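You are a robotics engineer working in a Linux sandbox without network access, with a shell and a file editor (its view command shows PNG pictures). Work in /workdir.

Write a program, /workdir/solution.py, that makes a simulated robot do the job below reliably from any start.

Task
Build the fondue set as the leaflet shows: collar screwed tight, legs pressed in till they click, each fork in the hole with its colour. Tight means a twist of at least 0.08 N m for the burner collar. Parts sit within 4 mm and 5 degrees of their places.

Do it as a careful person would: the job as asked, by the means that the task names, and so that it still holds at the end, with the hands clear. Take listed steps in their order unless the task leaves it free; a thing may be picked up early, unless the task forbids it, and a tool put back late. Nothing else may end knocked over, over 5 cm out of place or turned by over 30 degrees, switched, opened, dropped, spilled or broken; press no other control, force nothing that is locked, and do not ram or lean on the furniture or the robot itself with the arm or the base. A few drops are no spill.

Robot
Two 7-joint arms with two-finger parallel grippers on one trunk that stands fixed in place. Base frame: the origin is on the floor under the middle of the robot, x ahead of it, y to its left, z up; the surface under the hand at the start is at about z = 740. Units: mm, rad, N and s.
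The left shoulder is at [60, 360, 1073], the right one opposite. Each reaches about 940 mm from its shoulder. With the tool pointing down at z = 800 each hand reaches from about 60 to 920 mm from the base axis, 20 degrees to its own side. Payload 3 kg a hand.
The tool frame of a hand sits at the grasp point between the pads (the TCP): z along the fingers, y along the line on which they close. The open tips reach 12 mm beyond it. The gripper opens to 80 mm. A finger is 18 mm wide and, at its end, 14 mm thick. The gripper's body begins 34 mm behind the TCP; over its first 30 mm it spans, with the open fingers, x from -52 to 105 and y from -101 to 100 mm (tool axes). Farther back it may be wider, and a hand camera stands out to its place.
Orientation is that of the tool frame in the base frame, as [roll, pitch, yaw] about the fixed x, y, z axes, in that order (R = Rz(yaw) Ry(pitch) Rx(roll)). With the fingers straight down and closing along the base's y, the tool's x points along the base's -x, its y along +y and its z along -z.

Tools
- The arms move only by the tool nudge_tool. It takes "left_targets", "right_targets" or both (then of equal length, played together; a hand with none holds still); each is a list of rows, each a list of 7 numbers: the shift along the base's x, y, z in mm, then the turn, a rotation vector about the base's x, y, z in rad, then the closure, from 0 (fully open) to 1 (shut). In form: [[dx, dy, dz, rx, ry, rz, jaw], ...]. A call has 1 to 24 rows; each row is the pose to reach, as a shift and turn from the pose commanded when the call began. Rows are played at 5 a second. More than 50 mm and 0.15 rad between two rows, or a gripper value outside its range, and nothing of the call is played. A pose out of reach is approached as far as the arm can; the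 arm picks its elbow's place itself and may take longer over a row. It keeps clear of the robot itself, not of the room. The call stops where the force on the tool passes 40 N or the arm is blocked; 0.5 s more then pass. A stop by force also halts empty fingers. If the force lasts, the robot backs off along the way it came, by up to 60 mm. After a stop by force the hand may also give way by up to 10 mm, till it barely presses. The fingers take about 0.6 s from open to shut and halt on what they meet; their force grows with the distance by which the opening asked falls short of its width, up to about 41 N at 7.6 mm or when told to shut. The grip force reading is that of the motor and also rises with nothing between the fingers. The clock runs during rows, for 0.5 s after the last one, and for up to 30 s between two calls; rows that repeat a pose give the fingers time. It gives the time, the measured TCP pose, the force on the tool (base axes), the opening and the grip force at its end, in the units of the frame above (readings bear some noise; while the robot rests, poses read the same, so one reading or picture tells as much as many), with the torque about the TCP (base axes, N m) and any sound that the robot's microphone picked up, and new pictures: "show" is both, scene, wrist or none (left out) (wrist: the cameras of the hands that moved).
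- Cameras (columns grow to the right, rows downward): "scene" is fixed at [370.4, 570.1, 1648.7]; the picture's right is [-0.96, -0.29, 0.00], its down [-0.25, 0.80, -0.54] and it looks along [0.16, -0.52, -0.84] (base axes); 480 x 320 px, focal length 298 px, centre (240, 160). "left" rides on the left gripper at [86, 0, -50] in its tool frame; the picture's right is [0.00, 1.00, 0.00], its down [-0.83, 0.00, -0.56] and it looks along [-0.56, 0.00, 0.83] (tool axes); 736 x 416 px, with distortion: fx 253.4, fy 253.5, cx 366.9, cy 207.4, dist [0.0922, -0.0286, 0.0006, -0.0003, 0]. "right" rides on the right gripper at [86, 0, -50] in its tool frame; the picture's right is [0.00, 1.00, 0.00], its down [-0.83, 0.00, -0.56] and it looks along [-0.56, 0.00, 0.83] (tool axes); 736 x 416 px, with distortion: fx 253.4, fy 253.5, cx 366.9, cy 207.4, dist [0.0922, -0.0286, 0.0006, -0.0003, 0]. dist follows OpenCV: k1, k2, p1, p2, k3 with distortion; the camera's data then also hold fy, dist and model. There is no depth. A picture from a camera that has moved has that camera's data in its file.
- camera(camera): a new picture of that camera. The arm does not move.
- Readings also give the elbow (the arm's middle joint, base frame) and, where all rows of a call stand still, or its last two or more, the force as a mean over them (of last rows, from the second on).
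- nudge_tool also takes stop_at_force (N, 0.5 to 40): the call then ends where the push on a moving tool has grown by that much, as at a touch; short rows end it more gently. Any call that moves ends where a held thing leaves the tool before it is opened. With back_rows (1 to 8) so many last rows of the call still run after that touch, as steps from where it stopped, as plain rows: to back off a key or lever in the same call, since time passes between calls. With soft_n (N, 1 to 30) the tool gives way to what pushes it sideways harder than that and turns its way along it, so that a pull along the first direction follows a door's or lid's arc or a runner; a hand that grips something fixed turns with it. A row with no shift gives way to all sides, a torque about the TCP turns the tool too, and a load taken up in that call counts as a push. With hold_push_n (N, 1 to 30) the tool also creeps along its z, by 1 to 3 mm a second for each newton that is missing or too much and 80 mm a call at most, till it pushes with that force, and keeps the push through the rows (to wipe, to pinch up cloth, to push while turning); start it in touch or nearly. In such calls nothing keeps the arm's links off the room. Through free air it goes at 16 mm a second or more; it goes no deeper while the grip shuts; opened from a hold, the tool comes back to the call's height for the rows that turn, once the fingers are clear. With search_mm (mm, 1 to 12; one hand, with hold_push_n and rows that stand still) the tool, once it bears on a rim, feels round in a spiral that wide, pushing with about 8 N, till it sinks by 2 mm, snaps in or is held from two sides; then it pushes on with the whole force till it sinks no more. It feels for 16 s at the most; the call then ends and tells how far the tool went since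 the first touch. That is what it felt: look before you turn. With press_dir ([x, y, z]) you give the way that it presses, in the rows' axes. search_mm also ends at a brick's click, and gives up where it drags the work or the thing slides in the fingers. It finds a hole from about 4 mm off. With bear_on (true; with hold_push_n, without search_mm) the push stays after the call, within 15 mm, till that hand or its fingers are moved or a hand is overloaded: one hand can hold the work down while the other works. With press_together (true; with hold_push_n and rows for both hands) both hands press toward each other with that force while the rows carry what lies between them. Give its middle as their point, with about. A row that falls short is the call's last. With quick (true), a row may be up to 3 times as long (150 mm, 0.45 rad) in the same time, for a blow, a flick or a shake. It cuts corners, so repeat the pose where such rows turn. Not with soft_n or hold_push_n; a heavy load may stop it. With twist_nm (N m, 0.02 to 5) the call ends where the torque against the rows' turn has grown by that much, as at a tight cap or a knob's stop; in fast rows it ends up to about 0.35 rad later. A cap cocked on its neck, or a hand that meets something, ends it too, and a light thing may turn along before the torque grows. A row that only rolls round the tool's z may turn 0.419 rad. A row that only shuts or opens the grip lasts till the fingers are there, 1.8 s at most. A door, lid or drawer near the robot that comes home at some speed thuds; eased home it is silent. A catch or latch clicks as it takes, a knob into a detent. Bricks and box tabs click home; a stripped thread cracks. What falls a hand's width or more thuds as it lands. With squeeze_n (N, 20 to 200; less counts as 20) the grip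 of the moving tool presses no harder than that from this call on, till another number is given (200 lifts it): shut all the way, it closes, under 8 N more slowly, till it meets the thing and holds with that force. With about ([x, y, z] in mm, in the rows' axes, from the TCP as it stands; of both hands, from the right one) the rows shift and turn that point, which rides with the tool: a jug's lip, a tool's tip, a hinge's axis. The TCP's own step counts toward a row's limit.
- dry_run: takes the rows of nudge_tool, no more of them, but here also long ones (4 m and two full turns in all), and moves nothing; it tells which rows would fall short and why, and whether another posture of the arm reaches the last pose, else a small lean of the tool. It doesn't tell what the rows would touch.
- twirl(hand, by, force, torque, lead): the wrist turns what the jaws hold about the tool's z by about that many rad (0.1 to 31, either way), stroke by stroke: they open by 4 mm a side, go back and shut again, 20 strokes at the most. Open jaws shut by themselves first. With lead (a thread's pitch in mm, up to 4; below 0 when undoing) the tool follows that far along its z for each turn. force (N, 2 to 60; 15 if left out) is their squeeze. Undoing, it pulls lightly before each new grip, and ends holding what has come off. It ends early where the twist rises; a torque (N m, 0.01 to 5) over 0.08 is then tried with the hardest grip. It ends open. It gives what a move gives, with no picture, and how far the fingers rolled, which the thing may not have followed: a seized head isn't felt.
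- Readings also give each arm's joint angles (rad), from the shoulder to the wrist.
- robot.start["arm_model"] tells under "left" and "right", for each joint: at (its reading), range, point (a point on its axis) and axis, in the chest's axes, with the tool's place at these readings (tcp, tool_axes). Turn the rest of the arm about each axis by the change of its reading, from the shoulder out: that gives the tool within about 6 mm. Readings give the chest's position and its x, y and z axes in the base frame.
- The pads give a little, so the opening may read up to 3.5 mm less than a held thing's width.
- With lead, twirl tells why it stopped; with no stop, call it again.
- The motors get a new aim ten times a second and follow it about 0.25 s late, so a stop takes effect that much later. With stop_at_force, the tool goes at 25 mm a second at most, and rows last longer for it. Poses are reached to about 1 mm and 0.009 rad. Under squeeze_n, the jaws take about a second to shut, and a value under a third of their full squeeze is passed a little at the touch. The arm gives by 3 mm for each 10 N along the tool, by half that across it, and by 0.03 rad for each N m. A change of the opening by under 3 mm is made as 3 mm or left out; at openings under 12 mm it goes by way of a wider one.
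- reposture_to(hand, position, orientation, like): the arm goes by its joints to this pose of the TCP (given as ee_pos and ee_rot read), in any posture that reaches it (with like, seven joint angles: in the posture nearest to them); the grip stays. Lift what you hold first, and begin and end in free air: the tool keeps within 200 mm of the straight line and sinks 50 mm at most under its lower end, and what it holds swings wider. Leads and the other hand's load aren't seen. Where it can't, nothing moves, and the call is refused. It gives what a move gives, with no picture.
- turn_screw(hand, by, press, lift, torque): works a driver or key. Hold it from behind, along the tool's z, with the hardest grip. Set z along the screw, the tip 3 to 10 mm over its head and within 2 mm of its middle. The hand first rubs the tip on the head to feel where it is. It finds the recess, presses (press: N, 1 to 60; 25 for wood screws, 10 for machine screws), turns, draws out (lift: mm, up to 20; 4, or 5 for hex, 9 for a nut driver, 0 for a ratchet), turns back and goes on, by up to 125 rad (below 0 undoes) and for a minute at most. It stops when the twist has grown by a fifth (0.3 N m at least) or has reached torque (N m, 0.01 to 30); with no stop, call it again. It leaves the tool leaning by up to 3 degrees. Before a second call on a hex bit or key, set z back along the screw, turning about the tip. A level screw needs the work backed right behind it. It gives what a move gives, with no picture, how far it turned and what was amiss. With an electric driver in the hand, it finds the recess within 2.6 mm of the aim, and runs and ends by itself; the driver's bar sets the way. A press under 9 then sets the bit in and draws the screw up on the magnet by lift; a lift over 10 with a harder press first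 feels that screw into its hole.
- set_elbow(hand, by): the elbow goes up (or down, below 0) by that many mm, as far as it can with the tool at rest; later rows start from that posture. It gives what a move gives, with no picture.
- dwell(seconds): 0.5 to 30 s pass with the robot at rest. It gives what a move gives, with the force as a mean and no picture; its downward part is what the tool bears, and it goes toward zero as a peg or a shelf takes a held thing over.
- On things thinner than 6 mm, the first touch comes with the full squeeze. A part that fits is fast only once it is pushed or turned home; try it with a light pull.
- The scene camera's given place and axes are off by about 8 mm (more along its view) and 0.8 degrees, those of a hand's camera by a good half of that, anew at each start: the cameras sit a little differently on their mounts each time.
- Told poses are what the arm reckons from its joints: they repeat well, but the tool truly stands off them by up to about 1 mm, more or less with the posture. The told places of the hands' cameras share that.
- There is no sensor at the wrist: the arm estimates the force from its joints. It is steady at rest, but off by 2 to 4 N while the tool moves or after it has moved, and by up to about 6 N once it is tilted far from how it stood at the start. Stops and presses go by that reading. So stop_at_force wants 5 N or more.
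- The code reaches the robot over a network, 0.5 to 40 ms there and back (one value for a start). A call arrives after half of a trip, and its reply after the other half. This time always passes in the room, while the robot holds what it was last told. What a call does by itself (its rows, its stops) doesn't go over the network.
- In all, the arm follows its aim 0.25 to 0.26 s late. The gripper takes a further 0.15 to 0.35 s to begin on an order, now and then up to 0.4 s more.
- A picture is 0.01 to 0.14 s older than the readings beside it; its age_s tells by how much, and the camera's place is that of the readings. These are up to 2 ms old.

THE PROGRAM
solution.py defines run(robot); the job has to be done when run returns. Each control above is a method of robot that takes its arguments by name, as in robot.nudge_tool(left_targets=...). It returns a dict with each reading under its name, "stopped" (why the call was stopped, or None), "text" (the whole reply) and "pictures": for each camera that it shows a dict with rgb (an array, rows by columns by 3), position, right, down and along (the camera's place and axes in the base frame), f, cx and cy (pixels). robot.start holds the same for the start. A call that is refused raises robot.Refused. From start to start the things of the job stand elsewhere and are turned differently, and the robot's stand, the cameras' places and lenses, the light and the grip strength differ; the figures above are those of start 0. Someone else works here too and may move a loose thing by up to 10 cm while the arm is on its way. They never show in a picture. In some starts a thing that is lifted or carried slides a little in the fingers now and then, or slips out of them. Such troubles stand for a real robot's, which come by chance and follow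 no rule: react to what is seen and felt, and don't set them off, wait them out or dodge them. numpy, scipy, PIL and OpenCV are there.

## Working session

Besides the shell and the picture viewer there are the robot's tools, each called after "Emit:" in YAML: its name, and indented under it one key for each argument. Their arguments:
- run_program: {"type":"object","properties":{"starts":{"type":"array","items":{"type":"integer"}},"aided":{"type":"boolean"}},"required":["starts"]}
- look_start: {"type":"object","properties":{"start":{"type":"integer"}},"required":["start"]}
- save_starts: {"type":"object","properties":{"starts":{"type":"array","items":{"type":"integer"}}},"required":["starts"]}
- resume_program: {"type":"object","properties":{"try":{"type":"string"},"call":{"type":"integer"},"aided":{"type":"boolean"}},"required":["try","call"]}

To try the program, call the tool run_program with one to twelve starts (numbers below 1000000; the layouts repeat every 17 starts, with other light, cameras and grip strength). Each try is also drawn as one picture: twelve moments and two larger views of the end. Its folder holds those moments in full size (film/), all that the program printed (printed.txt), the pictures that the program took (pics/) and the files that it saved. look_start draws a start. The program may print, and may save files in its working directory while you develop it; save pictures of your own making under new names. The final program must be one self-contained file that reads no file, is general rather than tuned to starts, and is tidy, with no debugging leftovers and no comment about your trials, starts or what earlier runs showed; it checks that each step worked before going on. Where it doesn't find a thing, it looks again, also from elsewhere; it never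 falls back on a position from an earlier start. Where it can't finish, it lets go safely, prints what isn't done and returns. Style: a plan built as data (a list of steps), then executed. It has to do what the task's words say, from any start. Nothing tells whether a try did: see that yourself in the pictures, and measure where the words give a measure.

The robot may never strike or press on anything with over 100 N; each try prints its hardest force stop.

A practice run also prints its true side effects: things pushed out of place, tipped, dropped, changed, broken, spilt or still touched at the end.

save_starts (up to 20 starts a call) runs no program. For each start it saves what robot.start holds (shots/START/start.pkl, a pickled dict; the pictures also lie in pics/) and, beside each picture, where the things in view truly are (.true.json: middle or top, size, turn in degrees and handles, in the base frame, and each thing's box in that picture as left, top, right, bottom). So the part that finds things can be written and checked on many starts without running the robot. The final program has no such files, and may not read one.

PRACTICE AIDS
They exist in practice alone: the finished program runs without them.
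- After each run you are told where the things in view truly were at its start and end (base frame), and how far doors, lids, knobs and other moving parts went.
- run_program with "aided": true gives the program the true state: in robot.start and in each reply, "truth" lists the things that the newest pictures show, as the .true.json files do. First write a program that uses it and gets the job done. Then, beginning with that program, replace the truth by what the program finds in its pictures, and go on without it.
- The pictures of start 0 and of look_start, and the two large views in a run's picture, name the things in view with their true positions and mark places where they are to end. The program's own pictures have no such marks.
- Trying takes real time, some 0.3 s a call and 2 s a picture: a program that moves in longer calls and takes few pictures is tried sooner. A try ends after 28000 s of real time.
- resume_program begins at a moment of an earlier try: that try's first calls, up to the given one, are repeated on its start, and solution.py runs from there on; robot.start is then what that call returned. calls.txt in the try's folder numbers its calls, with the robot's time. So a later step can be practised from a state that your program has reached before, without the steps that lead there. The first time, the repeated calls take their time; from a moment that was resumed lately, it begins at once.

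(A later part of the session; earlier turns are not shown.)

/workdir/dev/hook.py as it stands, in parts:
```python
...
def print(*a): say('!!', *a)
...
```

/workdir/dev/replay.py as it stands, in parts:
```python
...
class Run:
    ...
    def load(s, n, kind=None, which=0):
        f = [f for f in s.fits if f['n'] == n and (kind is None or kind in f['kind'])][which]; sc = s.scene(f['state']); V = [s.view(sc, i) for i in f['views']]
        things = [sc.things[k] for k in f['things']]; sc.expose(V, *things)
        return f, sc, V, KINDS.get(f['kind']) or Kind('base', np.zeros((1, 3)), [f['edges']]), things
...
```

```bash
cd /workdir && cat src/50_grips.py; sed -n 145,172p src/10_parts.py
```

```text
# --------------------------------------------------------------------------------------------- grips

@dataclass(eq=False)
class Grip:
    pose: np.ndarray                # the tool's pose in the part's frame
    width: float                    # of the part between the pads
    opening: float                  # of the fingers on the way in and out
    cost: float


def grips(places, tips, width, spare, yaws=(0,), tilts=(0, 0.3, -0.3), cost=0.0):
    """Grips at each of the places (poses on the part's foot), with the fingertips at the height tips."""
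    return [Grip(place @ shift(z=tips + 12 * np.cos(tilt) + 9 * abs(np.sin(tilt))) @ turn(Z, yaw) @ turn(Y, tilt) @ DOWN,
                 width, width + spare, cost + 1.5 * abs(tilt)) for place, yaw, tilt in product(places, yaws, tilts)]


def rim(radius, *degrees):
    """Places on a circle, with their y along the radius."""
    return [turn(Z, np.radians(angle - 90)) @ shift(y=radius) for angle in degrees]


def slant_grips(heights, degrees, width, spare, cost=0.0, yaws=(0,)):
    """Grips on a part's axis, from along it (0 degrees) to across it and beyond; above 0 the camera is toward its top."""
    return [Grip(shift(z=height) @ turn(Z, yaw) @ turn(Y, np.radians(angle)) @ DOWN @ shift(z=-4), width, width + spare,
                 cost + max(height - 170, 0) / 80) for height, angle, yaw in product(heights, degrees, yaws)]


def lying_grips(heights, tilts, cost, yaws=(0, np.pi), tips=(1.7,)):
    """Grips on a leg or a fork that lies on a top, with the fingertips just clear of that."""
    return [replace(grip, pose=inverse(shift(height, 0, 6.2) @ LYING) @ grip.pose)
            for height, tip in product(heights, tips) for grip in grips(MIDDLE, tip, 12.4, 14, yaws, tilts, cost + tip - tips[0])]


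MIDDLE, BOTH_WAYS = [np.eye(4)], (0, np.pi)
GRIPS = {
    BURNER: grips(MIDDLE, 15, 53, 16, np.radians([0, 30, -30, 180, 150, -150])),
    CUP: grips(MIDDLE, 25, 44, 16),
    COLLAR: grips(MIDDLE, 11, 58, 16, tilts=(0,)) + grips(MIDDLE, 11, 58, 16, tilts=(0.3, -0.3), cost=20),
    SNUFFER: grips(MIDDLE, 12, 16, 16),
    LEG: grips(MIDDLE, 68, 12.4, 14, tilts=(0, 0.25, -0.25)) + lying_grips((78,), (0, 0.35, -0.35, 0.7, -0.7), 2),
    RING: grips(rim(60, 22.5, 67.5), 2, 32, 14, BOTH_WAYS, (0, 0.15, -0.15)),
    # The pot's wall has twelve flats; on a corner between two, the pads would turn it.
    POT: [grip for degrees, cost in ((45, 0), (75, 0.3), (105, 0.3), (135, 0.3), (165, 0.9))
          for grip in grips(rim(68, degrees, -degrees), 52, 3, 18, BOTH_WAYS, cost=cost)],
    BOWL: grips(MIDDLE, 25, 56, 12, tilts=(0, 0.3, -0.3, 0.55, -0.55, 0.8, -0.8))
    + grips(rim(26.4, 90), 27, 3, 12, BOTH_WAYS, cost=0.4),
    RAIL: [grip for x in (0, -20, -40, -55, -70, -85, 40, 55, 70, 85)
           for grip in grips([shift(x)], 24, 44, 14, BOTH_WAYS, (0, 0.35, -0.35, 0.6, -0.6, 0.8, -0.8), abs(x) / 30)],
    # At 74 degrees the hand's camera sees the tines and the hole between the fingers.
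    **dict.fromkeys(FORKS.values(), slant_grips((203, 188, 170, 152, 137), (74,), 12.3, 7) + lying_grips((200, 175, 150), (-0.28,), 0.8, (0,))
                    + slant_grips((200, 145), (105, 90, 60, 45, -90, -70, -50), 12.3, 7, 3) + lying_grips((200, 150), (0, 0.5, -0.5), 3.5)),
}
GRIPS[RAIL] += [replace(grip, pose=grip.pose @ turn(X, side), cost=grip.cost + 1.5)
                for grip in GRIPS[RAIL] if grip.pose[2, 2] < -0.9 for side in (0.12, -0.12)]
# Grips that only serve to get a fallen part onto a clear spot, or back onto its foot.
SLANTS = [side * angle for side in (1, -1) for angle in (22, 30, 38, 46, 54, 64, 76, 90, 105, 120, 135, 150, 165, 180)]
RESCUE_GRIPS = {
    **GRIPS,
    BURNER: slant_grips((14,), SLANTS, 53, 14, 0, np.arange(24) * np.pi / 12),
    CUP: slant_grips((18,), SLANTS, 44, 14),
    COLLAR: slant_grips((14,), SLANTS, 58, 14, 0, (0, np.pi / 12)),
    SNUFFER: slant_grips((21,), SLANTS, 16, 14) + slant_grips((8,), SLANTS, 34, 14, 1),
    BOWL: slant_grips((30, 21), SLANTS, 56, 14),
    LEG: lying_grips((16, 24, 35, 52, 70, 81, 89), np.linspace(-1, 1, 9), 0, tips=(1.7, 4.2)),
    **dict.fromkeys(FORKS.values(), lying_grips((130, 145, 160, 175, 190, 206), np.linspace(-1, 1, 9), 0, tips=(1.7, 4.2))),
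}


def clear_of_itself(choices):
    """Leaves out the grips in which the hand would meet the part anywhere but between the fingers."""
    def fits(tree, grip):
        return tree.query(apply(grip.pose, PALM))[0].min() > 4 and tree.query(apply(grip.pose, hand_skin(grip.opening)))[0].min() > 1

    return {kind: list(filter(partial(fits, cKDTree(kind.skin)), choice)) for kind, choice in choices.items()}


GRIPS, RESCUE_GRIPS = clear_of_itself(GRIPS), clear_of_itself(RESCUE_GRIPS)
STANDOFF = 100.0
LEAST_SPARE = 6.0       # by so much the fingers are wider open than the part, where there is no room for more


class Stance:
    """The ways in which an arm might hold a part at one pose: each grip with each turn that leaves the part the same.

    The costs come from the joints at first; the clearance is added only for the ways that get checked.
    """

    def __init__(self, room, kind, pose, choice, tried=()):
        self.room, self.choice = room, choice
        count = kind.folds or 24
        if not kind.folds and lean(pose) > 0.2:
            pose = pose @ turn(Z, np.arctan2(pose[2, 1], pose[2, 0]))
        self.poses = pose @ turn(Z, np.arange(count) * 2 * np.pi / count)
        self.tools = self.poses @ np.array([grip.pose for grip in choice])[:, None]
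        self.costs, self.checked = np.full(self.tools.shape[:2], np.inf), set()
        self.postures = np.zeros(self.costs.shape + (2, 7))
        level = (self.tools[..., 2, 2] < 0.15) & (np.abs(self.tools[..., 2, 1]) < 0.13)
        if level.any():
            arm, tools = room.arm, self.tools[level]
            joints, leeway = arm.solve(tools)
            above, leeway_above = arm.track(raised(tools, STANDOFF), joints)
            leeway = np.minimum(leeway, leeway_above + 0.02)
            costs = 5 * np.maximum(0.35 - leeway, 0) + 0.1 * np.abs(joints[:, 6] - (arm.low[6] + arm.high[6]) / 2) - 0.2 * joints[:, 3]
            costs += 0.003 * np.maximum(-arm.side * spot(tools)[:, 1] - 100, 0)
            self.costs[level], self.postures[level] = np.where(leeway > 0.06, costs + 0.6, np.inf), np.stack([joints, above], 1)
        self.costs += [[0.8 * tried.count((room.arm, grip))] for grip in choice]
        if kind in FORKS.values() and lean(pose) < 0.2:     # a fork stands steadiest if the hand is in line with the rail
            self.costs += 6 * np.abs(self.tools[..., :3, 1] @ room.scene.board.pose[:3, 0])

    def check(self, way):
        """Adds the clearance to the cost of a way; tells whether that was news."""
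        if way in self.checked:
            return False
        self.checked.add(way)
        heights = np.array([3, 12, 35, 65, STANDOFF])
        low, high = self.postures[way]
        skin = hand_skin(self.choice[way[0]].width + LEAST_SPARE)
        gaps = self.room.gaps(raised(self.tools[way], heights), low + np.outer(heights / STANDOFF, high - low), skin, 12)
        clear = gaps.min() >= 2 and apply(self.tools[way], skin)[:, 2].min() > self.room.scene.floor + 0.5
        self.costs[way] += 0.2 * (12 - gaps[1:].min()) + max(4 - gaps.min(), 0) if clear else np.inf
        return True


@dataclass
class Hold:
    """A way to hold a part at a pose."""
    arm: Arm
    grip: Grip
    pose: np.ndarray
    posture: np.ndarray             # of the arm, STANDOFF above that
    cost: float


def cheapest(*stances):
    """The Hold at the first stance whose grip suits all the stances best, or None."""
    first = stances[0]
    while True:
        totals = sum(stance.costs.min(1) for stance in stances) + [grip.cost for grip in first.choice]
        best = np.argmin(totals)
        if np.isinf(totals[best]):
            return None
        ways = [(best, np.argmin(stance.costs[best])) for stance in stances]
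        if not any([stance.check(way) for stance, way in zip(stances, ways)]):
            return Hold(first.room.arm, first.choice[best], first.poses[ways[0][1]], first.postures[ways[0]][1], totals[best])


def best_of(holds):
    return min(filter(None, holds), key=lambda hold: hold.cost, default=None)


def free_spots(scene, thing, wish, pitch=None):
    """Poses in which the thing could rest on a clear part of the table, the nearest to a wished place first."""
    kind = thing.kind
    rest = turn(Y, np.pi / 2 * (kind in RODS) if pitch is None else pitch)
    rest = raised(rest, -apply(rest, kind.skin)[:, 2].min())
    yaws = np.arange(1 if kind.folds != 1 and lean(rest) < 0.1 else 12) * np.pi / 6
    x, y, yaw = (grid.ravel() for grid in np.meshgrid(np.arange(scene.low[0] + 50, 820, 35), np.arange(-560, 600, 35), yaws))
    poses = shift(x, y, scene.level) @ turn(Z, yaw) @ shift(*-apply(rest, [kind.middle])[0, :2]) @ rest
    outline = apply(poses, kind.skin[::1 + len(kind.skin) // 40])
    tree = cKDTree(np.concatenate([other.cloud[::3, :2] for other in scene.others(thing)]))
    gaps = np.minimum(tree.query(outline[..., :2], distance_upper_bound=50)[0], outline[..., 0] - scene.low[0]).min(-1).clip(0, 50)
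    costs = length(np.c_[x, y] - wish[:2]) - 4 * gaps
    return poses[gaps > 22][np.argsort(costs[gaps > 22])]


def some_of(spots, count):
    """The first few spots, and ever fewer of the later ones."""
    picks = (np.arange(count) ** 1.6).astype(int)
    return spots[picks[picks < len(spots)]]


def stances(scene, thing, pose, choice=None, obstacles=None):
    """The Stance of each arm at a pose of the thing."""
    return [Stance(Room(scene, arm, obstacles or scene.others(thing), mind_partner=False), thing.kind, pose,
                   choice or GRIPS[thing.kind], thing.tried if pose is thing.pose else ()) for arm in scene.arms]


def plan_carry(scene, thing, goal, later=None):
    """How to take a thing to its goal: (Hold, None), or (Hold, pose on the table) if it has to be set down first.

    With later, the other things as they will stand by then, only such a first move is meant for now.
    """
    if thing.toppled:
        raise Trouble("it has fallen over")
    picks, puts = stances(scene, thing, thing.pose), stances(scene, thing, goal, obstacles=later)
    direct = best_of(map(cheapest, stances(scene, thing, thing.pose, obstacles=later) if later else picks, puts))
    firsts, lasts = best_of(map(cheapest, picks)), best_of(map(cheapest, puts))
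    if not firsts or not lasts:
        raise Trouble(f"no hand can {'put it in place' if firsts else 'take it'}")
    best, stop, worth = direct, None, direct.cost - 1.2 if direct else np.inf
    for tried, pose in enumerate(some_of(free_spots(scene, thing, (thing.centre + spot(goal)) / 2 - (80, 0, 0)), 90)):
        if worth < lasts.cost + 0.7 + 0.05 * tried:
            break
        stops = stances(scene, thing, pose, obstacles=later)
        second = best_of(map(cheapest, stops, puts))
        if second and second.cost < worth:
            first = best_of(map(cheapest, picks, stances(scene, thing, pose) if later else stops))
            if first and first.cost - firsts.cost < worth:
                best, stop, worth = first, pose, max(second.cost, first.cost - firsts.cost)
    if not best:
        raise Trouble("there is no way to carry it")
    return best, stop


def plan_rescue(scene, thing):
    """How to get a fallen thing onto a clear spot: (Hold, pose there).

    A toppled one goes onto its foot, else onto the edge of that, from where it rights itself, else onto its side.
    """
    choice = RESCUE_GRIPS[thing.kind]
    picks = stances(scene, thing, thing.pose, choice)
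    if not best_of(map(cheapest, picks)):
        raise Trouble("no hand can take it")
    wish = (thing.centre + (scene.low[0] + 180, 0, 0)) / 2
    upright = stances(scene, thing, free_spots(scene, thing, wish)[0], choice)
    for pitch in (0, 0.4, np.pi / 2) if thing.toppled else (None,):
        for pose in some_of(free_spots(scene, thing, wish, pitch), 20 if pitch else 8):
            stops = stances(scene, thing, pose, choice)
            hold = best_of(map(cheapest, picks, stops))
            if hold and (lean(pose) < 1 or not thing.toppled or best_of(map(cheapest, stops, upright))):
                return hold, pose
    raise Trouble("there is no way to carry it")
BOWL = Kind(
    "pickle bowl", lathe_skin((0, 0), (24, 0), (24, 12), (28, 24), (28, 42)),
    [circle(27.7, 41.3, half=-1), circle(24.9, 42, tone=1), circle(23.7, 0.7, half=1), post(27.4, 24, 40, gap=3), post(23.8, 2, 11, gap=3)],
    [("beige", np.r_[[(0, 0, 42)], hoop(14, 42, 5)])], folds=0)

RAIL = Kind(
    "fork rail", box_skin((-100, -22, 0), (100, 22, 45)),
    [frame(-100, 100, -22, 22, 45),
     np.concatenate([circle(6.0, 45, x, y) for x in RAIL_HOLES.values() for y in (-13.5, 13.5)]),
     np.concatenate([circle(3.8, 45, x, tone=1) for x in RAIL_HOLES.values()]),
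     circle(3.3, 45, -88, tone=1), circle(5.3, 45, 88, tone=1), flanks(100, 22, 0, 45)],
    [(colour, [(x, -13.5, 45), (x, 13.5, 45)]) for colour, x in RAIL_HOLES.items()])


def fork(colour):
    swatches = [(colour, [(0, 0, z) for z in (200, 191, 209)]), ("black", [(0, 0, z) for z in (152, 128, 178)])]
    return Kind(
        colour + " fork", lathe_skin((3.5, 0), (3.5, 25), (1.5, 30), (1.5, 120), (6.5, 122), (6.5, 215), (0, 215)),
        [post(6.0, 128, 183, tone=1), post(6.15, 187, 213), circle(6.2, 185.1, half=1, count=14), circle(5.4, 214.6, half=-1, count=16),
         line((0, 0, 24), (0, 0, 116), WIRE, 0, gap=3.5), *(line((0, y, 2), (0, y, 18), WIRE, 0) for y in (-2.5, 2.5))],
        swatches[::-1] if colour == "white" else swatches, shift(z=20) @ LYING, folds=0, awkward=True)


FORKS = {colour: fork(colour) for colour in RAIL_HOLES}

RODS = (LEG, *FORKS.values())
```

```bash
cd /workdir && grep -n "let_go\|\.feel(" src/*.py | cut -c1-170; grep -n "def park" -A32 src/40_scene.py; grep -n "def set_seat" -A12 src/40_scene.py; grep -n "awkward" src/10_parts.py | cut -c1-80; grep -n "^def swung" -A5 src/00_head.py; grep -n "^def raised" -A5 src/00_head.py
```

```text
src/60_skills.py:104:            if arm.feel(goal):
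src/60_skills.py:144:def let_go(arm):
src/60_skills.py:157:    arm.feel(raised(goal @ arm.grip, -4), 6, 2)
src/60_skills.py:159:    let_go(arm)
src/60_skills.py:177:        arm.feel(raised(arm.pose, scene.level + 15 - spot(arm.pose)[2]), 6)
src/60_skills.py:188:        arm.feel(raised(arm.pose, 60))
src/70_job.py:91:            arm.feel(shift(x, y, -12) @ goal @ arm.grip, 7, 2.5)
src/70_job.py:123:        arm.feel(raised(arm.pose, -26), 38, 2)
src/70_job.py:127:        fast = arm.feel(raised(start, 7), 6, 1)
src/70_job.py:128:        arm.feel(start, 6, 2)
src/70_job.py:138:    arm.feel(raised(cornered, -5), 6, 2)
src/70_job.py:218:            let_go(arm)
201:def park(scene, arm):
202-    home = shift(370, max(620 * arm.side, scene.low[1] + 190), scene.level + 360) @ DOWN
203-    if length(spot(arm.pose) - spot(home)) > 20:
204-        travel(scene, arm, home)
205-
206-
207-def from_eye(arm, eyes, azimuths, tilts):
208-    """Tool poses that put the camera at the eyes; at tilt 0 the fingers point down, below 0 the camera looks up more."""
209-    return shift(*np.moveaxis(np.asarray(eyes, float), -1, 0)) @ turn(Z, azimuths) @ turn(Y, tilts) @ DOWN @ shift(*-spot(arm.mount))
210-
211-
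212-def look_at(scene, arm, point, earlier=(), distances=(150, 210, 280, 360), elevation=0.6):
213-    """A view of a point from as near as the arm can get, if possible at right angles to the earlier views."""
214-    azimuth, slope, distance = (grid.ravel() for grid in np.meshgrid(np.arange(24) * np.pi / 12, (0.4, 0.6, 0.85, 1.15), distances))
215-    sights = np.c_[np.cos(slope) * np.cos(azimuth), np.cos(slope) * np.sin(azimuth), -np.sin(slope)]
216-    eyes = point - distance[:, None] * sights
217-    room, skin = Room(scene, arm, scene.others(arm.held)), moving_skin(arm) if arm.held else hand_skin(FULL_OPENING)
218-    rays = point - np.linspace(45, distance, 50).T[..., None] * sights[:, None]
219-    costs = distance / 200 + np.abs(slope - elevation) + 5.0 * (room.distances(rays, 9).min(-1) < 9)
220-    for view in earlier:
221-        costs += 2.5 * (unit(sights[:, :2]) @ unit((point - spot(view.camera))[:2])) ** 2
222-    index, swing, tilt = (grid.ravel() for grid in np.meshgrid(np.arange(len(eyes)), (0, 0.6, -0.6), (0.2, 0, -0.35, -0.7)))
223-    tools = from_eye(arm, eyes[index], azimuth[index] + swing, tilt)
224-    x, y, depth = (sights[index, None] @ (tools @ arm.mount)[:, :3, :3])[:, 0].T
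225-    costs = costs[index] + 0.4 * np.abs(swing) + 0.3 * np.abs(tilt) + 0.5 * np.abs(y / depth)
226-    framed = (np.abs(x) < 0.9 * depth) & (y > -0.5 * depth) & (y < 0.25 * depth) & (length(spot(tools) - arm.shoulder) < 950)
227-    order = np.flatnonzero(framed)[np.argsort(costs[framed])]
228-    for some in np.array_split(order, len(order) // 60 + 1):
229-        joints, leeway = arm.solve(tools[some])
230-        for tool, posture in zip(tools[some][leeway > 0.2], joints[leeway > 0.2]):
231-            if room.gaps(tool[None], posture[None], skin, 25)[0] >= 25:
232-                with suppress(Trouble):
233-                    travel(scene, arm, tool, posture)
60:    def set_seat(self, thing, seat):
61-        """Notes that a thing is built in, or with None that it is not. The board's edges under built things do not show."""
62-        thing.seat, bare = seat, np.ones(len(BOARD.edges), bool)
63-        for part in self.built()[1:]:
64-            bare &= cKDTree(apply(part.seat, part.kind.skin)).query(BOARD.edges[:, :3])[0] > 5
65-        self.board.kind = replace(BOARD, outlines=[BOARD.edges[bare]], hub=0)
66-        self.place_board(self.board.pose)
67-
68-    def look(self, arm):
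69-        picture = self.robot.camera(camera=arm.name)["pictures"][arm.name]
70-        skin = np.concatenate([each.skin() for each in self.arms])
71-        return View(picture, arm.pose, arm.mount, arm.name, skin[length(skin - spot(arm.pose @ arm.mount)) > 45])
72-
62:    awkward: bool = False           # it takes the other hand's camera to see
143:    hub=2, awkward=True)
165:        swatches[::-1] if colour == "white" else swatches, shift(z=20) @ LYI
92:def swung(pose, rotation, pivot):
93-    """The pose turned about a point by a rotation vector in base axes."""
94-    return shift(*pivot) @ turn(rotation) @ shift(*-pivot) @ pose
95-
96-
97-def spread_over(start, end, gap):
88:def raised(pose, height):
89-    return shift(z=height) @ pose
90-
91-
92-def swung(pose, rotation, pivot):
93-    """The pose turned about a point by a rotation vector in base axes."""
```

```bash
cd /workdir && grep -v '    fit' runs/035_start100/log.txt | awk -F'[][]' '$2>=545 && $2<=700' | cut -c1-200; grep -n "passed\|40 N\|blocked" runs/035_start100/log.txt | cut -c1-300; grep -i "hardest" runs/035_start100/*.txt | head
```

```text
[545]    l {'stop_at_force': 6} [715.7 251.8 756. ] F [-0.5  0.8 -0.6] op 10.4 | stopped in row 6 
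[547]   pick left [715. 210. 746.] cost 1.8 grip [ 10.   0. 200.] z [-0.96  0.   -0.28] q [ 0.01  0.61  0.03  1.79  0.38  0.78 -1.81]
[557]   picked: op 10.6 F [-0.9  1.5  0.4] M [-0.2  -0.1  -0.08]
[558]    l {} [715.5 304.8 790.9] F [0.6 0.7 0. ] op 0.0 | stopped in row 6 (left hand): the held thing left the tool; the commanded pose is now the measured one
[559] !! Mishap with the purple fork: it slipped out of the fingers.
[568]     fallen purple fork 2 160 0.38 [717. 211. 747.] 87 (1.6, [718.0, 211.0, 746.0], 90)
[572]     fallen purple fork 3 30 0.40 [720. 212. 744.] 86 (2.4, [718.0, 211.0, 746.0], 90)
[572]   found again purple fork [719.6 211.6 749.8] lean 86 board [ 66. 343. -15.] (4.2, [718.0, 211.0, 746.0], 90)
[572]   pick left [720. 212. 750.] cost 0.8 grip [  4.   0. 189.] z [-0.96  0.   -0.28] q [ 0.04  0.59  0.03  1.8   0.3   0.74 -1.66]
[579] !! Mishap with the purple fork: it is not where it was.
[590]     fallen purple fork 2 160 0.39 [718. 212. 747.] 87 (1.3, [718.0, 211.0, 746.0], 90)
[594]     fallen purple fork 3 30 0.40 [720. 211. 743.] 87 (3.8, [718.0, 211.0, 746.0], 90)
[594]   found again purple fork [719.9 211.2 746.9] lean 88 board [ 66. 343. -18.] (2.1, [718.0, 211.0, 746.0], 90)
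[594]   pick left [720. 211. 747.] cost 1.0 grip [  4.   0. 204.] z [-0.96  0.   -0.28] q [ 0.01  0.6   0.03  1.81  0.34  0.74 -1.72]
[607]   picked: op 10.6 F [-2.7 -0.8  1.8] M [-0.14 -0.12  0.01]
[609]   insert
[627]    l {'stop_at_force': 7} [715.7  12.9 975.7] F [-1.3  0.1 -0.1] op 10.6 | stopped in row 8 
[631]    l {'stop_at_force': 7} [716.3  12.9 975.7] F [-1.3  0.2  0.7] op 10.6 | stopped in row 8 
[635]    l {'stop_at_force': 7} [715.3  14.2 975.7] F [0.3 1.8 0.5] op 10.6 | stopped in row 7 
[639]    l {'stop_at_force': 7} [714.4  14.7 975.5] F [ 1.2  1.8 -0.7] op 10.6 | stopped in row 8 
[643]    l {'stop_at_force': 7} [714.4  12.9 975.7] F [ 0.   0.6 -1.1] op 10.6 | stopped in row 8 
[647]    l {'stop_at_force': 7} [715.8  12.4 975.5] F [-1.   2.4 -1.8] op 10.6 | stopped in row 8 
[656]    l {'stop_at_force': 7} [715.2  12.9 975.6] F [0.  0.8 0.2] op 10.6 | stopped in row 8 
[660]    l {'stop_at_force': 7} [716.   13.  975.7] F [-1.6  0.7  0.7] op 10.6 | stopped in row 8 
[664]    l {'stop_at_force': 7} [715.2  13.4 976.8] F [-1.2  0.7 -0.7] op 10.6 | stopped in row 8 
[668]    l {'stop_at_force': 7} [714.2  13.1 976.7] F [ 1.6  1.4 -0.8] op 10.6 | stopped in row 7 
[672]    l {'stop_at_force': 7} [714.3  12.  976.9] F [-1.4  0.6 -2.6] op 10.6 | stopped in row 8 
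[676]    l {'stop_at_force': 7} [715.6  12.  976.8] F [ 0.1 -0.8 -1.3] op 10.6 | stopped in row 8 
[680]    l {'stop_at_force': 7} [716.6  13.4 976.5] F [-1.1 -0.7  0.1] op 10.6 | stopped in row 8 
[684]    l {'stop_at_force': 7} [717.1  14.4 976.8] F [ 1.2  0.3 -1. ] op 10.6 | stopped in row 8 
[688]    l {'stop_at_force': 7} [715.1  14.4 976.8] F [-1.2  0.2 -1.1] op 10.6 | stopped in row 8 
[692]    l {'stop_at_force': 7} [713.7  13.8 976.7] F [0.6 0.7 0.3] op 10.6 | stopped in row 7 
[696]    l {'stop_at_force': 7} [713.   13.3 976.6] F [ 0.5 -0.3 -0.3] op 10.6 | stopped in row 7 
[700]    l {'stop_at_force': 7} [714.2  12.6 978.4] F [ 0.2  0.5 -0.9] op 10.6 | stopped in row 7 
692:[959]    l {'stop_at_force': 7} [ 718.7   13.  1019.7] F [0.7 0.1 1.8] op 10.7 | stopped in row 4 (left hand): the force on the tool passed its limit at 43 N (the readings are from after the stop); the commanded pose is now the measured one
```

```bash
cd /workdir && grep -v '    fit' runs/035_start100/log.txt | awk -F'[][]' '$2>=765 && $2<=800 || $2>=925 && $2<=985' | cut -c1-140; python3 - <<'E'
import pickle
L=pickle.load(open('/workdir/runs/035_start100/log.pkl','rb'))
for name in ('fork rail','purple dipping fork'):
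    last=None;out=[]
    for n,t in L['truth'][name]:
        k=(t['tilt'],t['yaw'],*t['centre'])
        if k!=last and (590<n<645 or 945<n<975): out.append(f"{n}:{k}".replace('.0','').replace(' ',''))
        last=k
    print(name,*out)
E
grep '    fit' runs/035_start100/log.txt | awk -F'[][]' '$2>=607 && $2<=627' | cut -c1-140; ls runs/035_start100/pics | sed -n 1,2000p | awk -F_ '$1>=605 && $1<=632' | grep png
```

```text
[766]    l {'stop_at_force': 7} [714.   12.4 978. ] F [ 0.8  0.5 -0.5] op 10.6 | stopped in row 8 
[770]    l {'stop_at_force': 7} [715.   11.1 978.1] F [-0.3 -0.3 -1.1] op 10.6 | stopped in row 7 
[774]    l {'stop_at_force': 7} [716.8  11.3 978.6] F [-0.6  0.8 -0.5] op 10.6 | stopped in row 8 
[775] !! Mishap with the purple fork: it does not go in.
[777]   insert
[781]   GRIP changed [-0.28  0.1  -0.19] [0.02 5.44 0.06] op 10.6
[787]    l {'stop_at_force': 7} [ 715.7   14.3 1024.2] F [-1.4 -0.2  0.4] op 10.6 | stopped in row 3 
[791]    l {'stop_at_force': 7} [ 716.8   14.5 1024.1] F [ 0.4  0.4 -0.2] op 10.6 | stopped in row 4 
[795]    l {'stop_at_force': 7} [ 717.1   15.4 1023.8] F [-1.   1.   0.3] op 10.6 | stopped in row 3 
[799]    l {'stop_at_force': 7} [ 714.9   14.5 1023.9] F [-0.5  1.7 -0.2] op 10.6 | stopped in row 4 
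[926]    l {'stop_at_force': 7} [714.5  12.5 979.2] F [ 1.6  0.  -0.1] op 10.6 | stopped in row 7 
[930]    l {'stop_at_force': 7} [715.3  12.6 979.3] F [-0.4 -0.4 -1.1] op 10.6 | stopped in row 7 
[934]    l {'stop_at_force': 7} [717.   13.  979.2] F [-0.6  0.1  0.8] op 10.6 | stopped in row 7 
[935] !! Mishap with the purple fork: it does not go in.
[937]   insert
[941]   GRIP changed [-0.06  0.1  -0.14] [0.02 8.08 0.05] op 10.6
[959]    l {'stop_at_force': 7} [ 718.7   13.  1019.7] F [0.7 0.1 1.8] op 10.7 | stopped in row 4 (left hand): the force on the tool passed 
[962]    l {'stop_at_force': 7} [ 717.4   13.3 1019.4] F [-0.3  1.2 -0.7] op 10.6 | stopped in row 4 
[966]    l {'stop_at_force': 7} [717.2  15.5 974.7] F [-0.3  0.  -2. ] op 10.6 | stopped in row 10 
[970]   inserted at [-0.59 -1.97  2.47] F [-0.3 -0.4 -0.4]
[972]    l {'stop_at_force': 6} [713.4  18.6 974.8] F [-0.2 -2.4 -1.7] op 10.6 | stopped in row 4 
[983] === 15 white fork t=2172 real=3948
[983]   pick left [546. 191. 760.] cost 3.4 grip [ 10.   0. 150.] z [-0.96  0.   -0.28] q [ 0.61  0.13 -0.29  2.63 -0.43  0.14  0.77]
fork rail 971:(0,-89,657,12,788)
purple dipping fork 608:(90,-179,718,210,779) 610:(77,178,706,179,910) 611:(50,167,691,126,905) 612:(28,149,695,87,916) 613:(8,123,715,33,944) 614:(2,114,722,12,957) 618:(2,114,723,12,957) 622:(0,114,724,13,919) 625:(0,114,723,13,917) 626:(0,114,723,13,885) 627:(0,114,724,12,874) 628:(0,114,722,13,916) 629:(0,114,724,13,916) 630:(0,113,724,13,884) 631:(0,114,724,12,874) 632:(0,114,724,13,916) 633:(1,114,723,13,916) 634:(0,113,723,14,885) 635:(1,114,723,13,874) 636:(1,114,723,13,916) 637:(0,114,722,14,917) 638:(0,114,722,13,884) 639:(0,114,722,14,874) 640:(0,114,722,15,916) 641:(0,114,722,12,916) 642:(0,114,722,12,884) 643:(0,114,722,12,874) 644:(0,114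,722,12,916) 946:(2,113,725,11,918) 950:(2,112,725,11,918) 956:(2,112,725,12,918) 957:(2,112,725,11,918) 958:(2,111,725,11,918) 959:(1,111,726,11,919) 960:(1,111,726,12,922) 961:(1,111,724,12,921) 962:(0,111,724,12,918) 963:(0,111,724,12,922) 964:(1,111,723,13,921) 965:(1,111,723,13,888) 966:(0,111,723,15,874) 968:(0,111,723,14,874) 969:(0,111,723,15,874) 971:(1,111,720,16,875) 972:(1,111,720,16,874) 973:(2,111,719,17,874) 974:(3,110,718,18,873)
[609]     fit yellow fork x1 0.63 d [ 0.   -0.13  0.06] [-0.  -0.1 -0.3]
[609]     fit blue fork x1 0.68 d [ 0.   -0.2   0.11] [-0.  -0.  -0.1]
[621]     fit purple fork x1 0.68 d [ 0.27 -0.02  1.03] [ 0.  -1.7 -0. ]
[621]     fit board x1 0.63 d [-0.86  0.19 -0.04] [ 0.   0.  -0.1]
[621]     fit base x2 0.52 d [-0.01 -0.13 -0.06] [ 0.  0. -0.]
[624]     fit purple fork x1 0.63 d [-0.28 -0.01  0.62] [ 0.  -0.4  0. ]
[624]     fit board x1 -1.00 d [0. 0. 0.] [0. 0. 0.]
[624]     fit base x2 0.51 d [ 0.1   0.14 -0.07] [-0.  0. -0.]
613_left.png
618_left.png
622_left.png
628_left.png
630_left.png
```

```bash
cd /workdir && python3 - <<'E'
import pickle
def show(run,name,a,b):
    L=pickle.load(open(f'/workdir/runs/{run}/log.pkl','rb'))
    last=None;out=[]
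    for n,t in L['truth'][name]:
        k=(t['tilt'],t['yaw'],*t['centre'])
        if k!=last and a<n<b: out.append(f"{n}:{k}".replace('.0','').replace(' ',''))
        last=k
    print(name,*out)
show('035_start100','purple dipping fork',772,792)
import pickle
L=pickle.load(open('/workdir/runs/035_start93/log.pkl','rb')); print(list(L['truth']))
show('035_start93','fondue board',0,420)
show('035_start93','burner bowl',60,135)
show('035_start93','burner bowl',365,430)
E
cat runs/035_start93/log.txt | awk -F'[][]' '$2>=70 && $2<=135' | cut -c1-150 | tail -50
```

```text
purple dipping fork 773:(0,113,724,11,883) 774:(1,113,724,11,874) 775:(1,113,724,11,915) 776:(6,113,735,10,1015) 778:(6,113,734,11,957) 782:(1,114,723,12,918) 785:(1,113,724,12,918) 786:(1,114,724,12,918) 787:(1,114,723,12,918) 788:(1,114,723,12,922) 789:(1,113,724,12,918) 790:(1,114,724,12,918) 791:(1,114,723,12,918)
['fondue board', 'burner bowl', 'fuel cup', 'snuffer', 'pot ring', 'cheese pot', 'fork rail', 'red dipping fork', 'yellow dipping fork', 'green dipping fork', 'blue dipping fork', 'white dipping fork', 'purple dipping fork', 'pickle bowl', 'burner collar']
fondue board 1:(0,-90,663,-150,761) 229:(0,-90,663,-151,761) 270:(0,-90,662,-151,761) 342:(0,-90,661,-151,761) 369:(0,-90,661,-152,761)
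burner bowl 107:(0,-95,496,-416,753) 108:(0,-95,496,-416,789) 110:(1,-89,597,-222,823) 111:(2,-86,635,-152,823) 113:(1,-86,635,-151,785) 115:(0,-86,634,-152,782) 116:(8,-82,634,-153,774) 117:(6,-79,635,-155,785) 118:(6,-78,637,-155,786) 119:(6,-78,636,-155,775) 120:(6,-78,636,-155,786) 121:(6,-79,636,-155,785) 122:(8,-79,636,-154,774) 123:(7,-79,636,-154,786) 124:(7,-79,634,-154,786) 125:(8,-79,635,-155,774) 126:(8,-79,634,-155,786) 127:(7,-78,634,-155,787) 128:(7,-78,635,-156,775) 129:(7,-78,635,-156,786) 130:(8,-79,635,-156,787) 131:(8,-79,636,-156,774) 132:(8,-79,635,-156,786)
burner bowl 366:(8,-78,632,-159,787) 367:(8,-78,634,-158,787) 368:(8,-79,634,-158,775) 369:(8,-79,634,-159,787) 370:(8,-79,635,-157,787) 371:(7,-79,634,-158,774) 372:(8,-79,635,-158,787) 373:(8,-79,635,-158,887) 374:(7,-113,575,-230,866) 375:(8,-169,500,-351,782) 377:(8,-169,499,-352,766) 378:(7,-169,500,-351,760) 379:(0,-172,500,-350,753) 396:(0,-172,499,-350,788) 398:(0,-133,557,-250,824) 399:(0,-89,632,-151,824) 400:(0,-89,633,-151,824) 402:(0,-89,632,-152,786) 404:(0,-90,632,-151,784) 405:(0,-90,632,-151,768) 406:(0,-90,631,-152,767) 427:(0,-90,632,-152,767)
[91]   found red fork 10 [[536.5, 207.5, 760.1]]
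[91]     search yellow fork 10 [0.65, 0.25]
[91]   found yellow fork 10 [[529.2, 309.3, 760.1]]
[91]     search green fork 10 [0.6, 0.27]
[91]   found green fork 10 [[541.4, 139.8, 760.1]]
[91]     search blue fork 10 [0.58, 0.26]
[91]   found blue fork 10 [[531.7, 275.3, 760.1]]
[91]     search white fork 10 [0.58, 0.43]
[91]   found white fork 10 [[539.2, 173.8, 760.2]]
[91]     search purple fork 10 [0.56, 0.26]
[91]   found purple fork 10 [[534.1, 241.5, 760.1]]
[91]     search fuel cup 10 [0.78, 0.13]
[91]   found fuel cup 10 [[605.1, -376.3, 756.5]]
[91]     search burner bowl 10 [0.66, 0.42]
[91]   found burner bowl 10 [[496.8, -416.6, 752.9]]
[91]     search burner collar 10 [0.6, 0.26]
[91]   found burner collar 10 [[506.0, -222.3, 752.6]]
[91]     search snuffer 10 [0.65, 0.24]
[91]   found snuffer 10 [[486.2, -107.7, 752.9]]
[91] === 0 burner bowl t=230 real=564
[91]   pick right [ 497. -417.  753.] cost 0.4 grip [ 0.  0. 27.] z [ 0.  0. -1.] q [-0.13  0.15 -0.    2.5   0.    0.49 -0.57]
[102]     fit burner bowl x1 0.74 d [-0.41  0.2   0.18] [-0.  -0.  -0.2]
[102]     fit burner bowl x1 0.73 d [-0.03 -0.01  0.11] [-0.  0. -0.]
[102]     fit pot ring x1 0.65 d [-0.24  0.58  0.01] [-0.  -0.1  0. ]
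[102]     fit fuel cup x1 0.75 d [-0.34  0.06  0.07] [ 0. -0. -0.]
[104]     fit burner bowl x1 0.68 d [-0.08 -0.22 -0.05] [0.  0.  0.4]
[104]     fit burner bowl x2 0.66 d [0.05 0.32 0.03] [-0.   0.  -0.6]
[106]     fit burner bowl x1 0.69 d [-0.26 -0.3  -0.03] [-0.   0.   0.9]
[106]     fit burner bowl x2 0.69 d [ 0.09  0.   -0.  ] [ 0.   0.  -0.2]
[107]   picked: op 52.1 F [0.  0.7 0.3] M [-0.01  0.11  0.11]
[109]     fit burner bowl x1 0.74 d [0.14 0.17 0.09] [ 0.3 -0.1 -0.8]
[109]     fit burner bowl x1 0.73 d [0.28 0.18 0.11] [ 0.3 -1.1 -0.9]
[109]     fit pot ring x1 -1.00 d [0. 0. 0.] [0. 0. 0.]
[109]     fit fuel cup x1 0.68 d [-0.03  0.08  0.07] [-0. -0. -0.]
[109]     fit burner collar x1 0.73 d [-0.36 -0.35  0.23] [ 0.1 -0.1 -0. ]
[109]   insert
[112]     fit burner bowl x1 0.52 d [0.05 0.12 0.01] [-0.1 -0.8 -0. ]
[112]     fit burner bowl x1 0.52 d [ 0.88  0.08 -0.45] [ 0.1  0.6 -0. ]
[112]     fit board x1 0.69 d [-0.16  0.45 -0.12] [-0.  -0.1 -0.1]
[112]     fit base x1 0.69 d [-0.01  0.01 -0.03] [ 0. -0.  0.]
[114]     fit burner bowl x1 0.51 d [-0.04  0.02  0.06] [-0.1 -0.4  0.1]
[114]     fit burner bowl x1 0.51 d [-0.25  0.02  0.23] [-0.1 -0.7  0.1]
[114]     fit board x1 0.63 d [-0.08  0.01  0.24] [ 0.  -0.1  0.1]
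[114]     fit base x1 0.63 d [-0.    0.    0.06] [ 0. -0.  0.]
[116]    r {'stop_at_force': 7} [ 663.7 -149.2  784.7] F [ 2.   1.2 -0.2] op 51.0 | stopped in row 7 
[119]    r {'stop_at_force': 7} [ 664.  -149.3  786.4] F [-0.1  1.1  2.2] op 50.0 | stopped in row 7 
[122]    r {'stop_at_force': 7} [ 663.9 -148.9  785.2] F [ 1.1  1.  -0.3] op 50.0 | stopped in row 8 
[125]    r {'stop_at_force': 7} [ 662.6 -149.5  785. ] F [0.5 2.8 0.2] op 50.0 | stopped in row 8 
[128]    r {'stop_at_force': 7} [ 662.5 -150.2  785.2] F [ 1.1  0.7 -1. ] op 50.0 | stopped in row 7 
[131]    r {'stop_at_force': 7} [ 663.8 -150.8  784.9] F [ 1.3  1.2 -0.3] op 50.0 | stopped in row 8 
```

```bash
cd /workdir && python3 - <<'E'
import pickle, numpy as np
L=pickle.load(open('/workdir/runs/035_start93/log.pkl','rb'))
for n in (105,107,108,110,111,113,115,116,117): 
    if n in L['reads']: print(n, np.degrees(L['reads'][n]['right_ee_rot']).round(1), L['reads'][n]['right_ee_pos'], L['reads'][n]['right_opening'])
print([(n,t['yaw'],t['tilt']) for n,t in L['truth']['burner bowl'] if n<116][-12:])
for f in L['fits']:
    if f['kind']=='burner bowl' and 100<f['n']<240:
        b=f['best']; print(f['n'], len(f['views']), round(f['m'] or -1,2), 'yaw %.1f'%np.degrees(np.arctan2(b[1,0],b[0,0])), 'lean %.1f'%np.degrees(np.arccos(b[2,2])), b[:3,3].round(1))
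E
grep -n "^BURNER = " -A8 src/10_parts.py; ls runs/035_start93/pics | grep png | sed -n 1,60p | tr '\n' ' '
```

```text
105 [ 179.6   -0.2 -155. ] [526.0, -418.8, 767.2] 69.0
107 [ 179.6   -0.2 -155. ] [525.6, -418.6, 767.3] 52.1
108 [ 1.796e+02 -1.000e-01 -1.550e+02] [525.5, -418.7, 802.4] 52.1
110 [ 179.6   -0.2 -151.9] [626.0, -221.3, 837.3] 52.0
111 [-180.    -0.2 -151. ] [663.1, -150.2, 837.9] 51.5
113 [ 179.8   -0.8 -151. ] [663.9, -149.7, 800.1] 51.5
115 [ 179.9   -1.3 -150.5] [662.9, -150.5, 796.2] 51.5
116 [ 179.9   -1.4 -150.5] [663.7, -149.2, 784.7] 51.0
117 [ 179.9   -1.2 -151. ] [663.2, -149.7, 796.4] 50.0
[(104, -95.0, 0), (105, -95.0, 0), (106, -95.0, 0), (107, -95.0, 0), (108, -95.0, 0), (109, -95.0, 0), (110, -89.0, 1), (111, -86.0, 2), (112, -86.0, 2), (113, -86.0, 1), (114, -86.0, 1), (115, -86.0, 0)]
102 1 0.74 yaw -4.6 lean 0.0 [ 525.6 -418.7  740.1]
102 1 0.73 yaw -4.6 lean 0.0 [ 525.6 -418.8  740.2]
104 1 0.68 yaw -4.3 lean 0.1 [ 525.5 -418.8  740.2]
104 2 0.66 yaw -4.9 lean 0.1 [ 525.5 -418.8  740.2]
106 1 0.69 yaw -4.0 lean 0.1 [ 525.3 -418.6  740.1]
106 2 0.69 yaw -4.1 lean 0.1 [ 525.4 -418.7  740.1]
109 1 0.74 yaw -4.2 lean 0.2 [ 525.1 -418.6  775.1]
109 1 0.73 yaw -4.1 lean 0.1 [ 525.  -418.7  775.1]
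112 1 0.52 yaw -0.2 lean 0.9 [ 663.  -150.   810.6]
112 1 0.52 yaw -0.3 lean 5.1 [ 664.1 -149.5  809.7]
114 1 0.51 yaw -0.2 lean 0.6 [ 663.7 -149.4  772.8]
114 1 0.51 yaw -0.3 lean 0.9 [ 664.  -149.2  772.6]
139 2 0.24 yaw -0.3 lean 1.9 [ 661.6 -151.3  768. ]
139 2 0.42 yaw -0.5 lean 8.2 [ 660.7 -152.   769.4]
144 3 0.27 yaw -0.0 lean 3.4 [ 661.7 -151.6  768.3]
144 3 0.43 yaw -0.4 lean 8.0 [ 661.  -152.2  769.5]
193 3 0.25 yaw 0.1 lean 2.1 [ 662.4 -151.6  767.6]
193 3 0.42 yaw 0.2 lean 7.8 [ 661.6 -151.9  768.9]
238 1 0.22 yaw -0.3 lean 0.2 [ 662.1 -150.   810.1]
238 1 0.43 yaw -0.2 lean 7.8 [ 660.8 -150.7  811.1]
98:BURNER = Kind(
99-    "burner bowl",
100-    np.concatenate([lathe_skin((0, 0), (26.4, 0), (26.4, 26)), box_skin((-62, -6, 13), (-26, 6, 16)),
101-                    box_skin((-85, -6.5, 13), (-62, 6.5, 26))]),
102-    [circle(26.3, 25.9), circle(23.4, 26, tone=1), post(26.3, 4, 24),
103-     line((-60, -6, 15.7), (-29, -6, 15.7), gap=4), line((-29, 6, 15.7), (-60, 6, 15.7), gap=4),
104-     rod((-83, 0, 20), (-64, 0, 20), 6.9, tone=1, gap=3)],
105-    [("black", [(-73, 0, 24), (-79, 0, 24), (-67, 0, 24)]), ("light", [(-73, 22, 10), (-73, -22, 10), (-104, 0, 10)])], hub=2)
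106-
000_left.png 000_right.png 000_scene.png 005_left.png 008_left.png 010_left.png 013_left.png 022_right.png 025_right.png 027_right.png 030_right.png 034_right.png 039_right.png 044_right.png 048_right.png 062_left.png 068_left.png 076_left.png 097_right.png 1009_left.png 1023_right.png 1036_left.png 1038_left.png 1040_left.png 1045_left.png 1054_left.png 1061_left.png 1063_left.png 1065_left.png 1068_left.png 1075_left.png 1080_right.png 1082_left.png 1083_right.png 1096_left.png 1109_right.png 1121_left.png 1124_left.png 1126_left.png 1129_left.png 1136_left.png 113_left.png 1143_left.png 1145_left.png 1147_left.png 1150_left.png 1157_left.png 1161_right.png 1163_left.png 1164_right.png 1177_left.png 1191_right.png 1207_left.png 1209_left.png 1211_left.png 1214_left.png 1220_left.png 1224_right.png 1226_left.png 1227_right.png 
```

```bash
cd /workdir && cat dev/replay.py; grep -n "^class Guess" -A45 src/20_vision.py; grep -n "^def adjust" -A48 src/20_vision.py; grep -n "    def fit" -A14 src/40_scene.py
```

```text
from lib import *
import json
KINDS = {k.name: k for k in list(globals().values()) + list(FORKS.values()) if isinstance(k, Kind)}
class Fake:
    class Refused(Exception): pass
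    def __init__(s, n=0): s.start = pickle.load(open(f'/workdir/shots/{n}/start.pkl', 'rb'))
class Run:
    def __init__(s, name):
        s.dir = sorted(glob.glob(f'/workdir/runs/{name}*'))[0]; s.log = pickle.load(open(s.dir + '/log.pkl', 'rb')); s.fits = s.log['fits']
        cams = [int(l.split()[0]) for l in open(s.dir + '/calls.txt') if l.split()[-1] == 'camera']
        pics = sorted((f for f in glob.glob(s.dir + '/pics/*.png') if not os.path.basename(f).startswith('000')), key=lambda f: int(os.path.basename(f).split('_')[0]))
        s.pics = dict(zip(cams[::-1], pics[::-1]))
    def scene(s, st):
        sc = Scene(Fake()); sc.level, sc.floor, sc.low, sc.high = st['level'], st['floor'], st['low'], st['high']
        sc.things = [Thing(KINDS[k], p, q) for k, p, q in st['things']]; sc.board = sc.things[0]
        for a, (m, j, h, g, l) in zip(sc.arms, st['arms']): a.mount, a.jaw, a.held, a.grip, a.span = m, j, None if h is None else sc.things[h], g, l
        return sc
    def view(s, sc, i):
        f = s.pics[i['n']]; P = json.load(open(f[:-3] + 'json'))
        P['rgb'] = cv2.imread(f)[..., ::-1]; sc.arms[0].readings.update(i['arms'])
        skin = np.concatenate([a.skin() for a in sc.arms])
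        return View(P, i['tool'], i['mount'], i['hand'], skin[length(skin - spot(i['tool'] @ i['mount'])) > 45])
    def load(s, n, kind=None, which=0):
        f = [f for f in s.fits if f['n'] == n and (kind is None or kind in f['kind'])][which]; sc = s.scene(f['state']); V = [s.view(sc, i) for i in f['views']]
        things = [sc.things[k] for k in f['things']]; sc.expose(V, *things)
        return f, sc, V, KINDS.get(f['kind']) or Kind('base', np.zeros((1, 3)), [f['edges']]), things
def pic_view(R, n, mounts=None):
    f = R.pics[n]; P = json.load(open(f[:-3] + 'json')); P['rgb'] = cv2.imread(f)[..., ::-1]; hand = 'left' if 'left' in f else 'right'
    sc = Scene(Fake()); arm = sc.arms[hand == 'right']
    cam = shift(*P['position']); cam[:3, :3] = Rotation.from_matrix(np.transpose([P[k] for k in ('right', 'down', 'along')])).as_matrix()
    tool = cam @ inverse(arm.mount); v = View(P, tool, mounts[hand] if mounts else arm.mount, hand, apply(tool, hand_skin(80)[length(hand_skin(80) - spot(arm.mount)) > 45])); v.hide_behind(np.zeros((0, 3)), 10); v.n = n; v.age = P['age_s']
    return v
if __name__ == '__main__':
    R = Run(sys.argv[1]); ims = []; size = int(os.environ.get('S', 420))
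    for a in sys.argv[2:]:
        n, *k = a.split(':'); f, sc, V, kind, th = R.load(int(n), k[0] if k else None, -1)
        for v in V if os.environ.get('ALL') else V[-1:]: ims.append(overlay(v, [(kind, f['best'])], size, pad=int(os.environ.get('PAD', 15)), full=bool(os.environ.get('FULL'))))
    montage('a', ims, min(len(ims), int(os.environ.get('C', 3))))
158:class Guess:
159-    """A part's supposed pose, and how far it may be off along and about the axes of a frame."""
160-    kind: Kind
161-    pose: np.ndarray
162-    slack: tuple
163-    frame: np.ndarray = None
164-    change: np.ndarray = field(default_factory=lambda: np.zeros(6))
165-    veils: dict = field(default_factory=dict)       # the views that count for it, if not all, and what hides it in each
166-    merit: float = None                             # its likeness once it is fitted, unless it is out of sight
167-
168-    def __post_init__(self):
169-        self.slack = np.array(self.slack, float)
170-        if self.frame is None:
171-            self.frame = shift(*apply(self.pose, [self.kind.middle])[0])
172-
173-    def changed_by(self, change):
174-        return self.frame @ twist(change) @ inverse(self.frame) @ self.pose
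175-
176-    @property
177-    def best(self):
178-        return self.changed_by(self.change)
179-
180-    def refuted(self, least):
181-        return self.merit is not None and self.merit < least
182-
183-
184-def resting(mm, rad):
185-    return mm, mm, 0.3, 0.003, 0.003, rad
186-
187-
188-def home_in(views, guess, rounds=4, count=400):
189-    """Tries poses all over the guess's slack, then ever closer around the best one."""
190-    noise = np.random.default_rng(0).standard_normal((rounds, count, 6))
191-    noise[:, 0] = 0
192-    edges = guess.kind.edges[::1 + len(guess.kind.edges) // 160]
193-    for k in range(rounds):
194-        changes = guess.change + noise[k] * guess.slack * 0.45 ** k
195-        poses = guess.changed_by(changes)
196-        supports, shares = np.stack([view.edge_support(edges, poses) for view in views], 1)
197-        merit = (supports * shares).sum(0) / (shares.sum(0) + 0.05) - 0.004 * ((changes / guess.slack) ** 2).sum(1)
198-        guess.change = changes[np.argmax(merit)]
199-
200-
201-def adjust(views, guesses, windows=(2.5, 1.8, 1.3, 1.0), mount_slack=None):
202-    """Least squares on the edges, for the guesses and the cameras together.
203-
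201:def adjust(views, guesses, windows=(2.5, 1.8, 1.3, 1.0), mount_slack=None):
202-    """Least squares on the edges, for the guesses and the cameras together.
203-
204-    Each view may be a little off by itself; with mount_slack the views of a hand share one error. Returns the fitted mounts.
205-    """
206-    cameras = [view.hand if mount_slack else view for view in views]
207-    slots = [len(guesses) + cameras.index(camera) for camera in cameras]
208-    mounts = [view.mount for view in views]
209-    state = np.array([guess.change for guess in guesses] + [np.zeros(6)] * len(views))
210-    stiffness = np.concatenate([guess.slack for guess in guesses] + [mount_slack or view.slack for view in views]) ** -2.0
211-
212-    def effect(slopes, points, frame_):
213-        return np.c_[slopes @ frame_[:3, :3], np.cross(points - spot(frame_), slopes) @ frame_[:3, :3]]
214-
215-    for window in np.repeat(windows, 2):
216-        normal, pull = np.diag(stiffness), -stiffness * state.ravel()
217-        for (view, slot), (index, guess) in product(zip(views, slots), enumerate(guesses)):
218-            if guess.veils and view not in guess.veils:
219-                continue
220-            view.veil = guess.veils.get(view, view.veil)
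221-            *traced, seen = view.trace(guess.kind.edges, guess.best)
222-            points, pixels, normals = (column[seen] for column in traced)
223-            if not seen.any():
224-                continue
225-            zoom = np.clip(100 / length(points - spot(view.camera)), 1, 4)[:, None]
226-            offsets, trust = view.find_edges(pixels, normals * zoom, guess.kind.edges[seen, 10], window)
227-            weights = trust / (1 + (offsets / (0.35 * window)) ** 2)
228-            slopes = ((view.project(points[:, None] + 0.1 * np.eye(3))[0] - pixels[:, None]) * normals[:, None]).sum(-1) / 0.1 / zoom
229-            rows = np.zeros((len(points),) + state.shape)
230-            rows[:, index] = effect(slopes, points, guess.frame @ shift(*guess.change[:3]))
231-            rows[:, slot] = -effect(slopes, points, view.camera)
232-            rows = rows.reshape(len(points), -1)
233-            normal += (rows.T * weights) @ rows
234-            pull += rows.T @ (weights * offsets)
235-        state = state + np.linalg.solve(normal, pull).reshape(state.shape)
236-        for guess, change in zip(guesses, state):
237-            guess.change = change
238-        for view, mount, slot in zip(views, mounts, slots):
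239-            view.mount = mount @ twist(state[slot])
240-    fitted = [view.mount for view in views]
241-    for view, mount in zip(views, mounts):
242-        view.mount = mount
243-    return fitted
244-
245-
246-@contextmanager
247-def remounted(views, mounts):
248-    """Lets the views have other mounts for a while."""
249-    former = [view.mount for view in views]
79:    def fit(self, views, guess, *things):
80-        """Improves and judges a guess about these things, if enough of them shows; returns the guess."""
81-        self.expose(views, *things)
82-        if max(view.edge_support(guess.kind.edges, guess.pose)[1] for view in views) >= 0.05:
83-            guess.veils = {view: view.veil for view in views}
84-            home_in(views, guess)
85-            with remounted(views, adjust(views, [guess])):
86-                guess.merit = likeness(views, guess.kind, guess.best, close=True)
87-        return guess
88-
89-
90-class Room:
91-    """What one arm has to keep clear of."""
92-
93-    def __init__(self, scene, arm, things, mind_partner=True):
```

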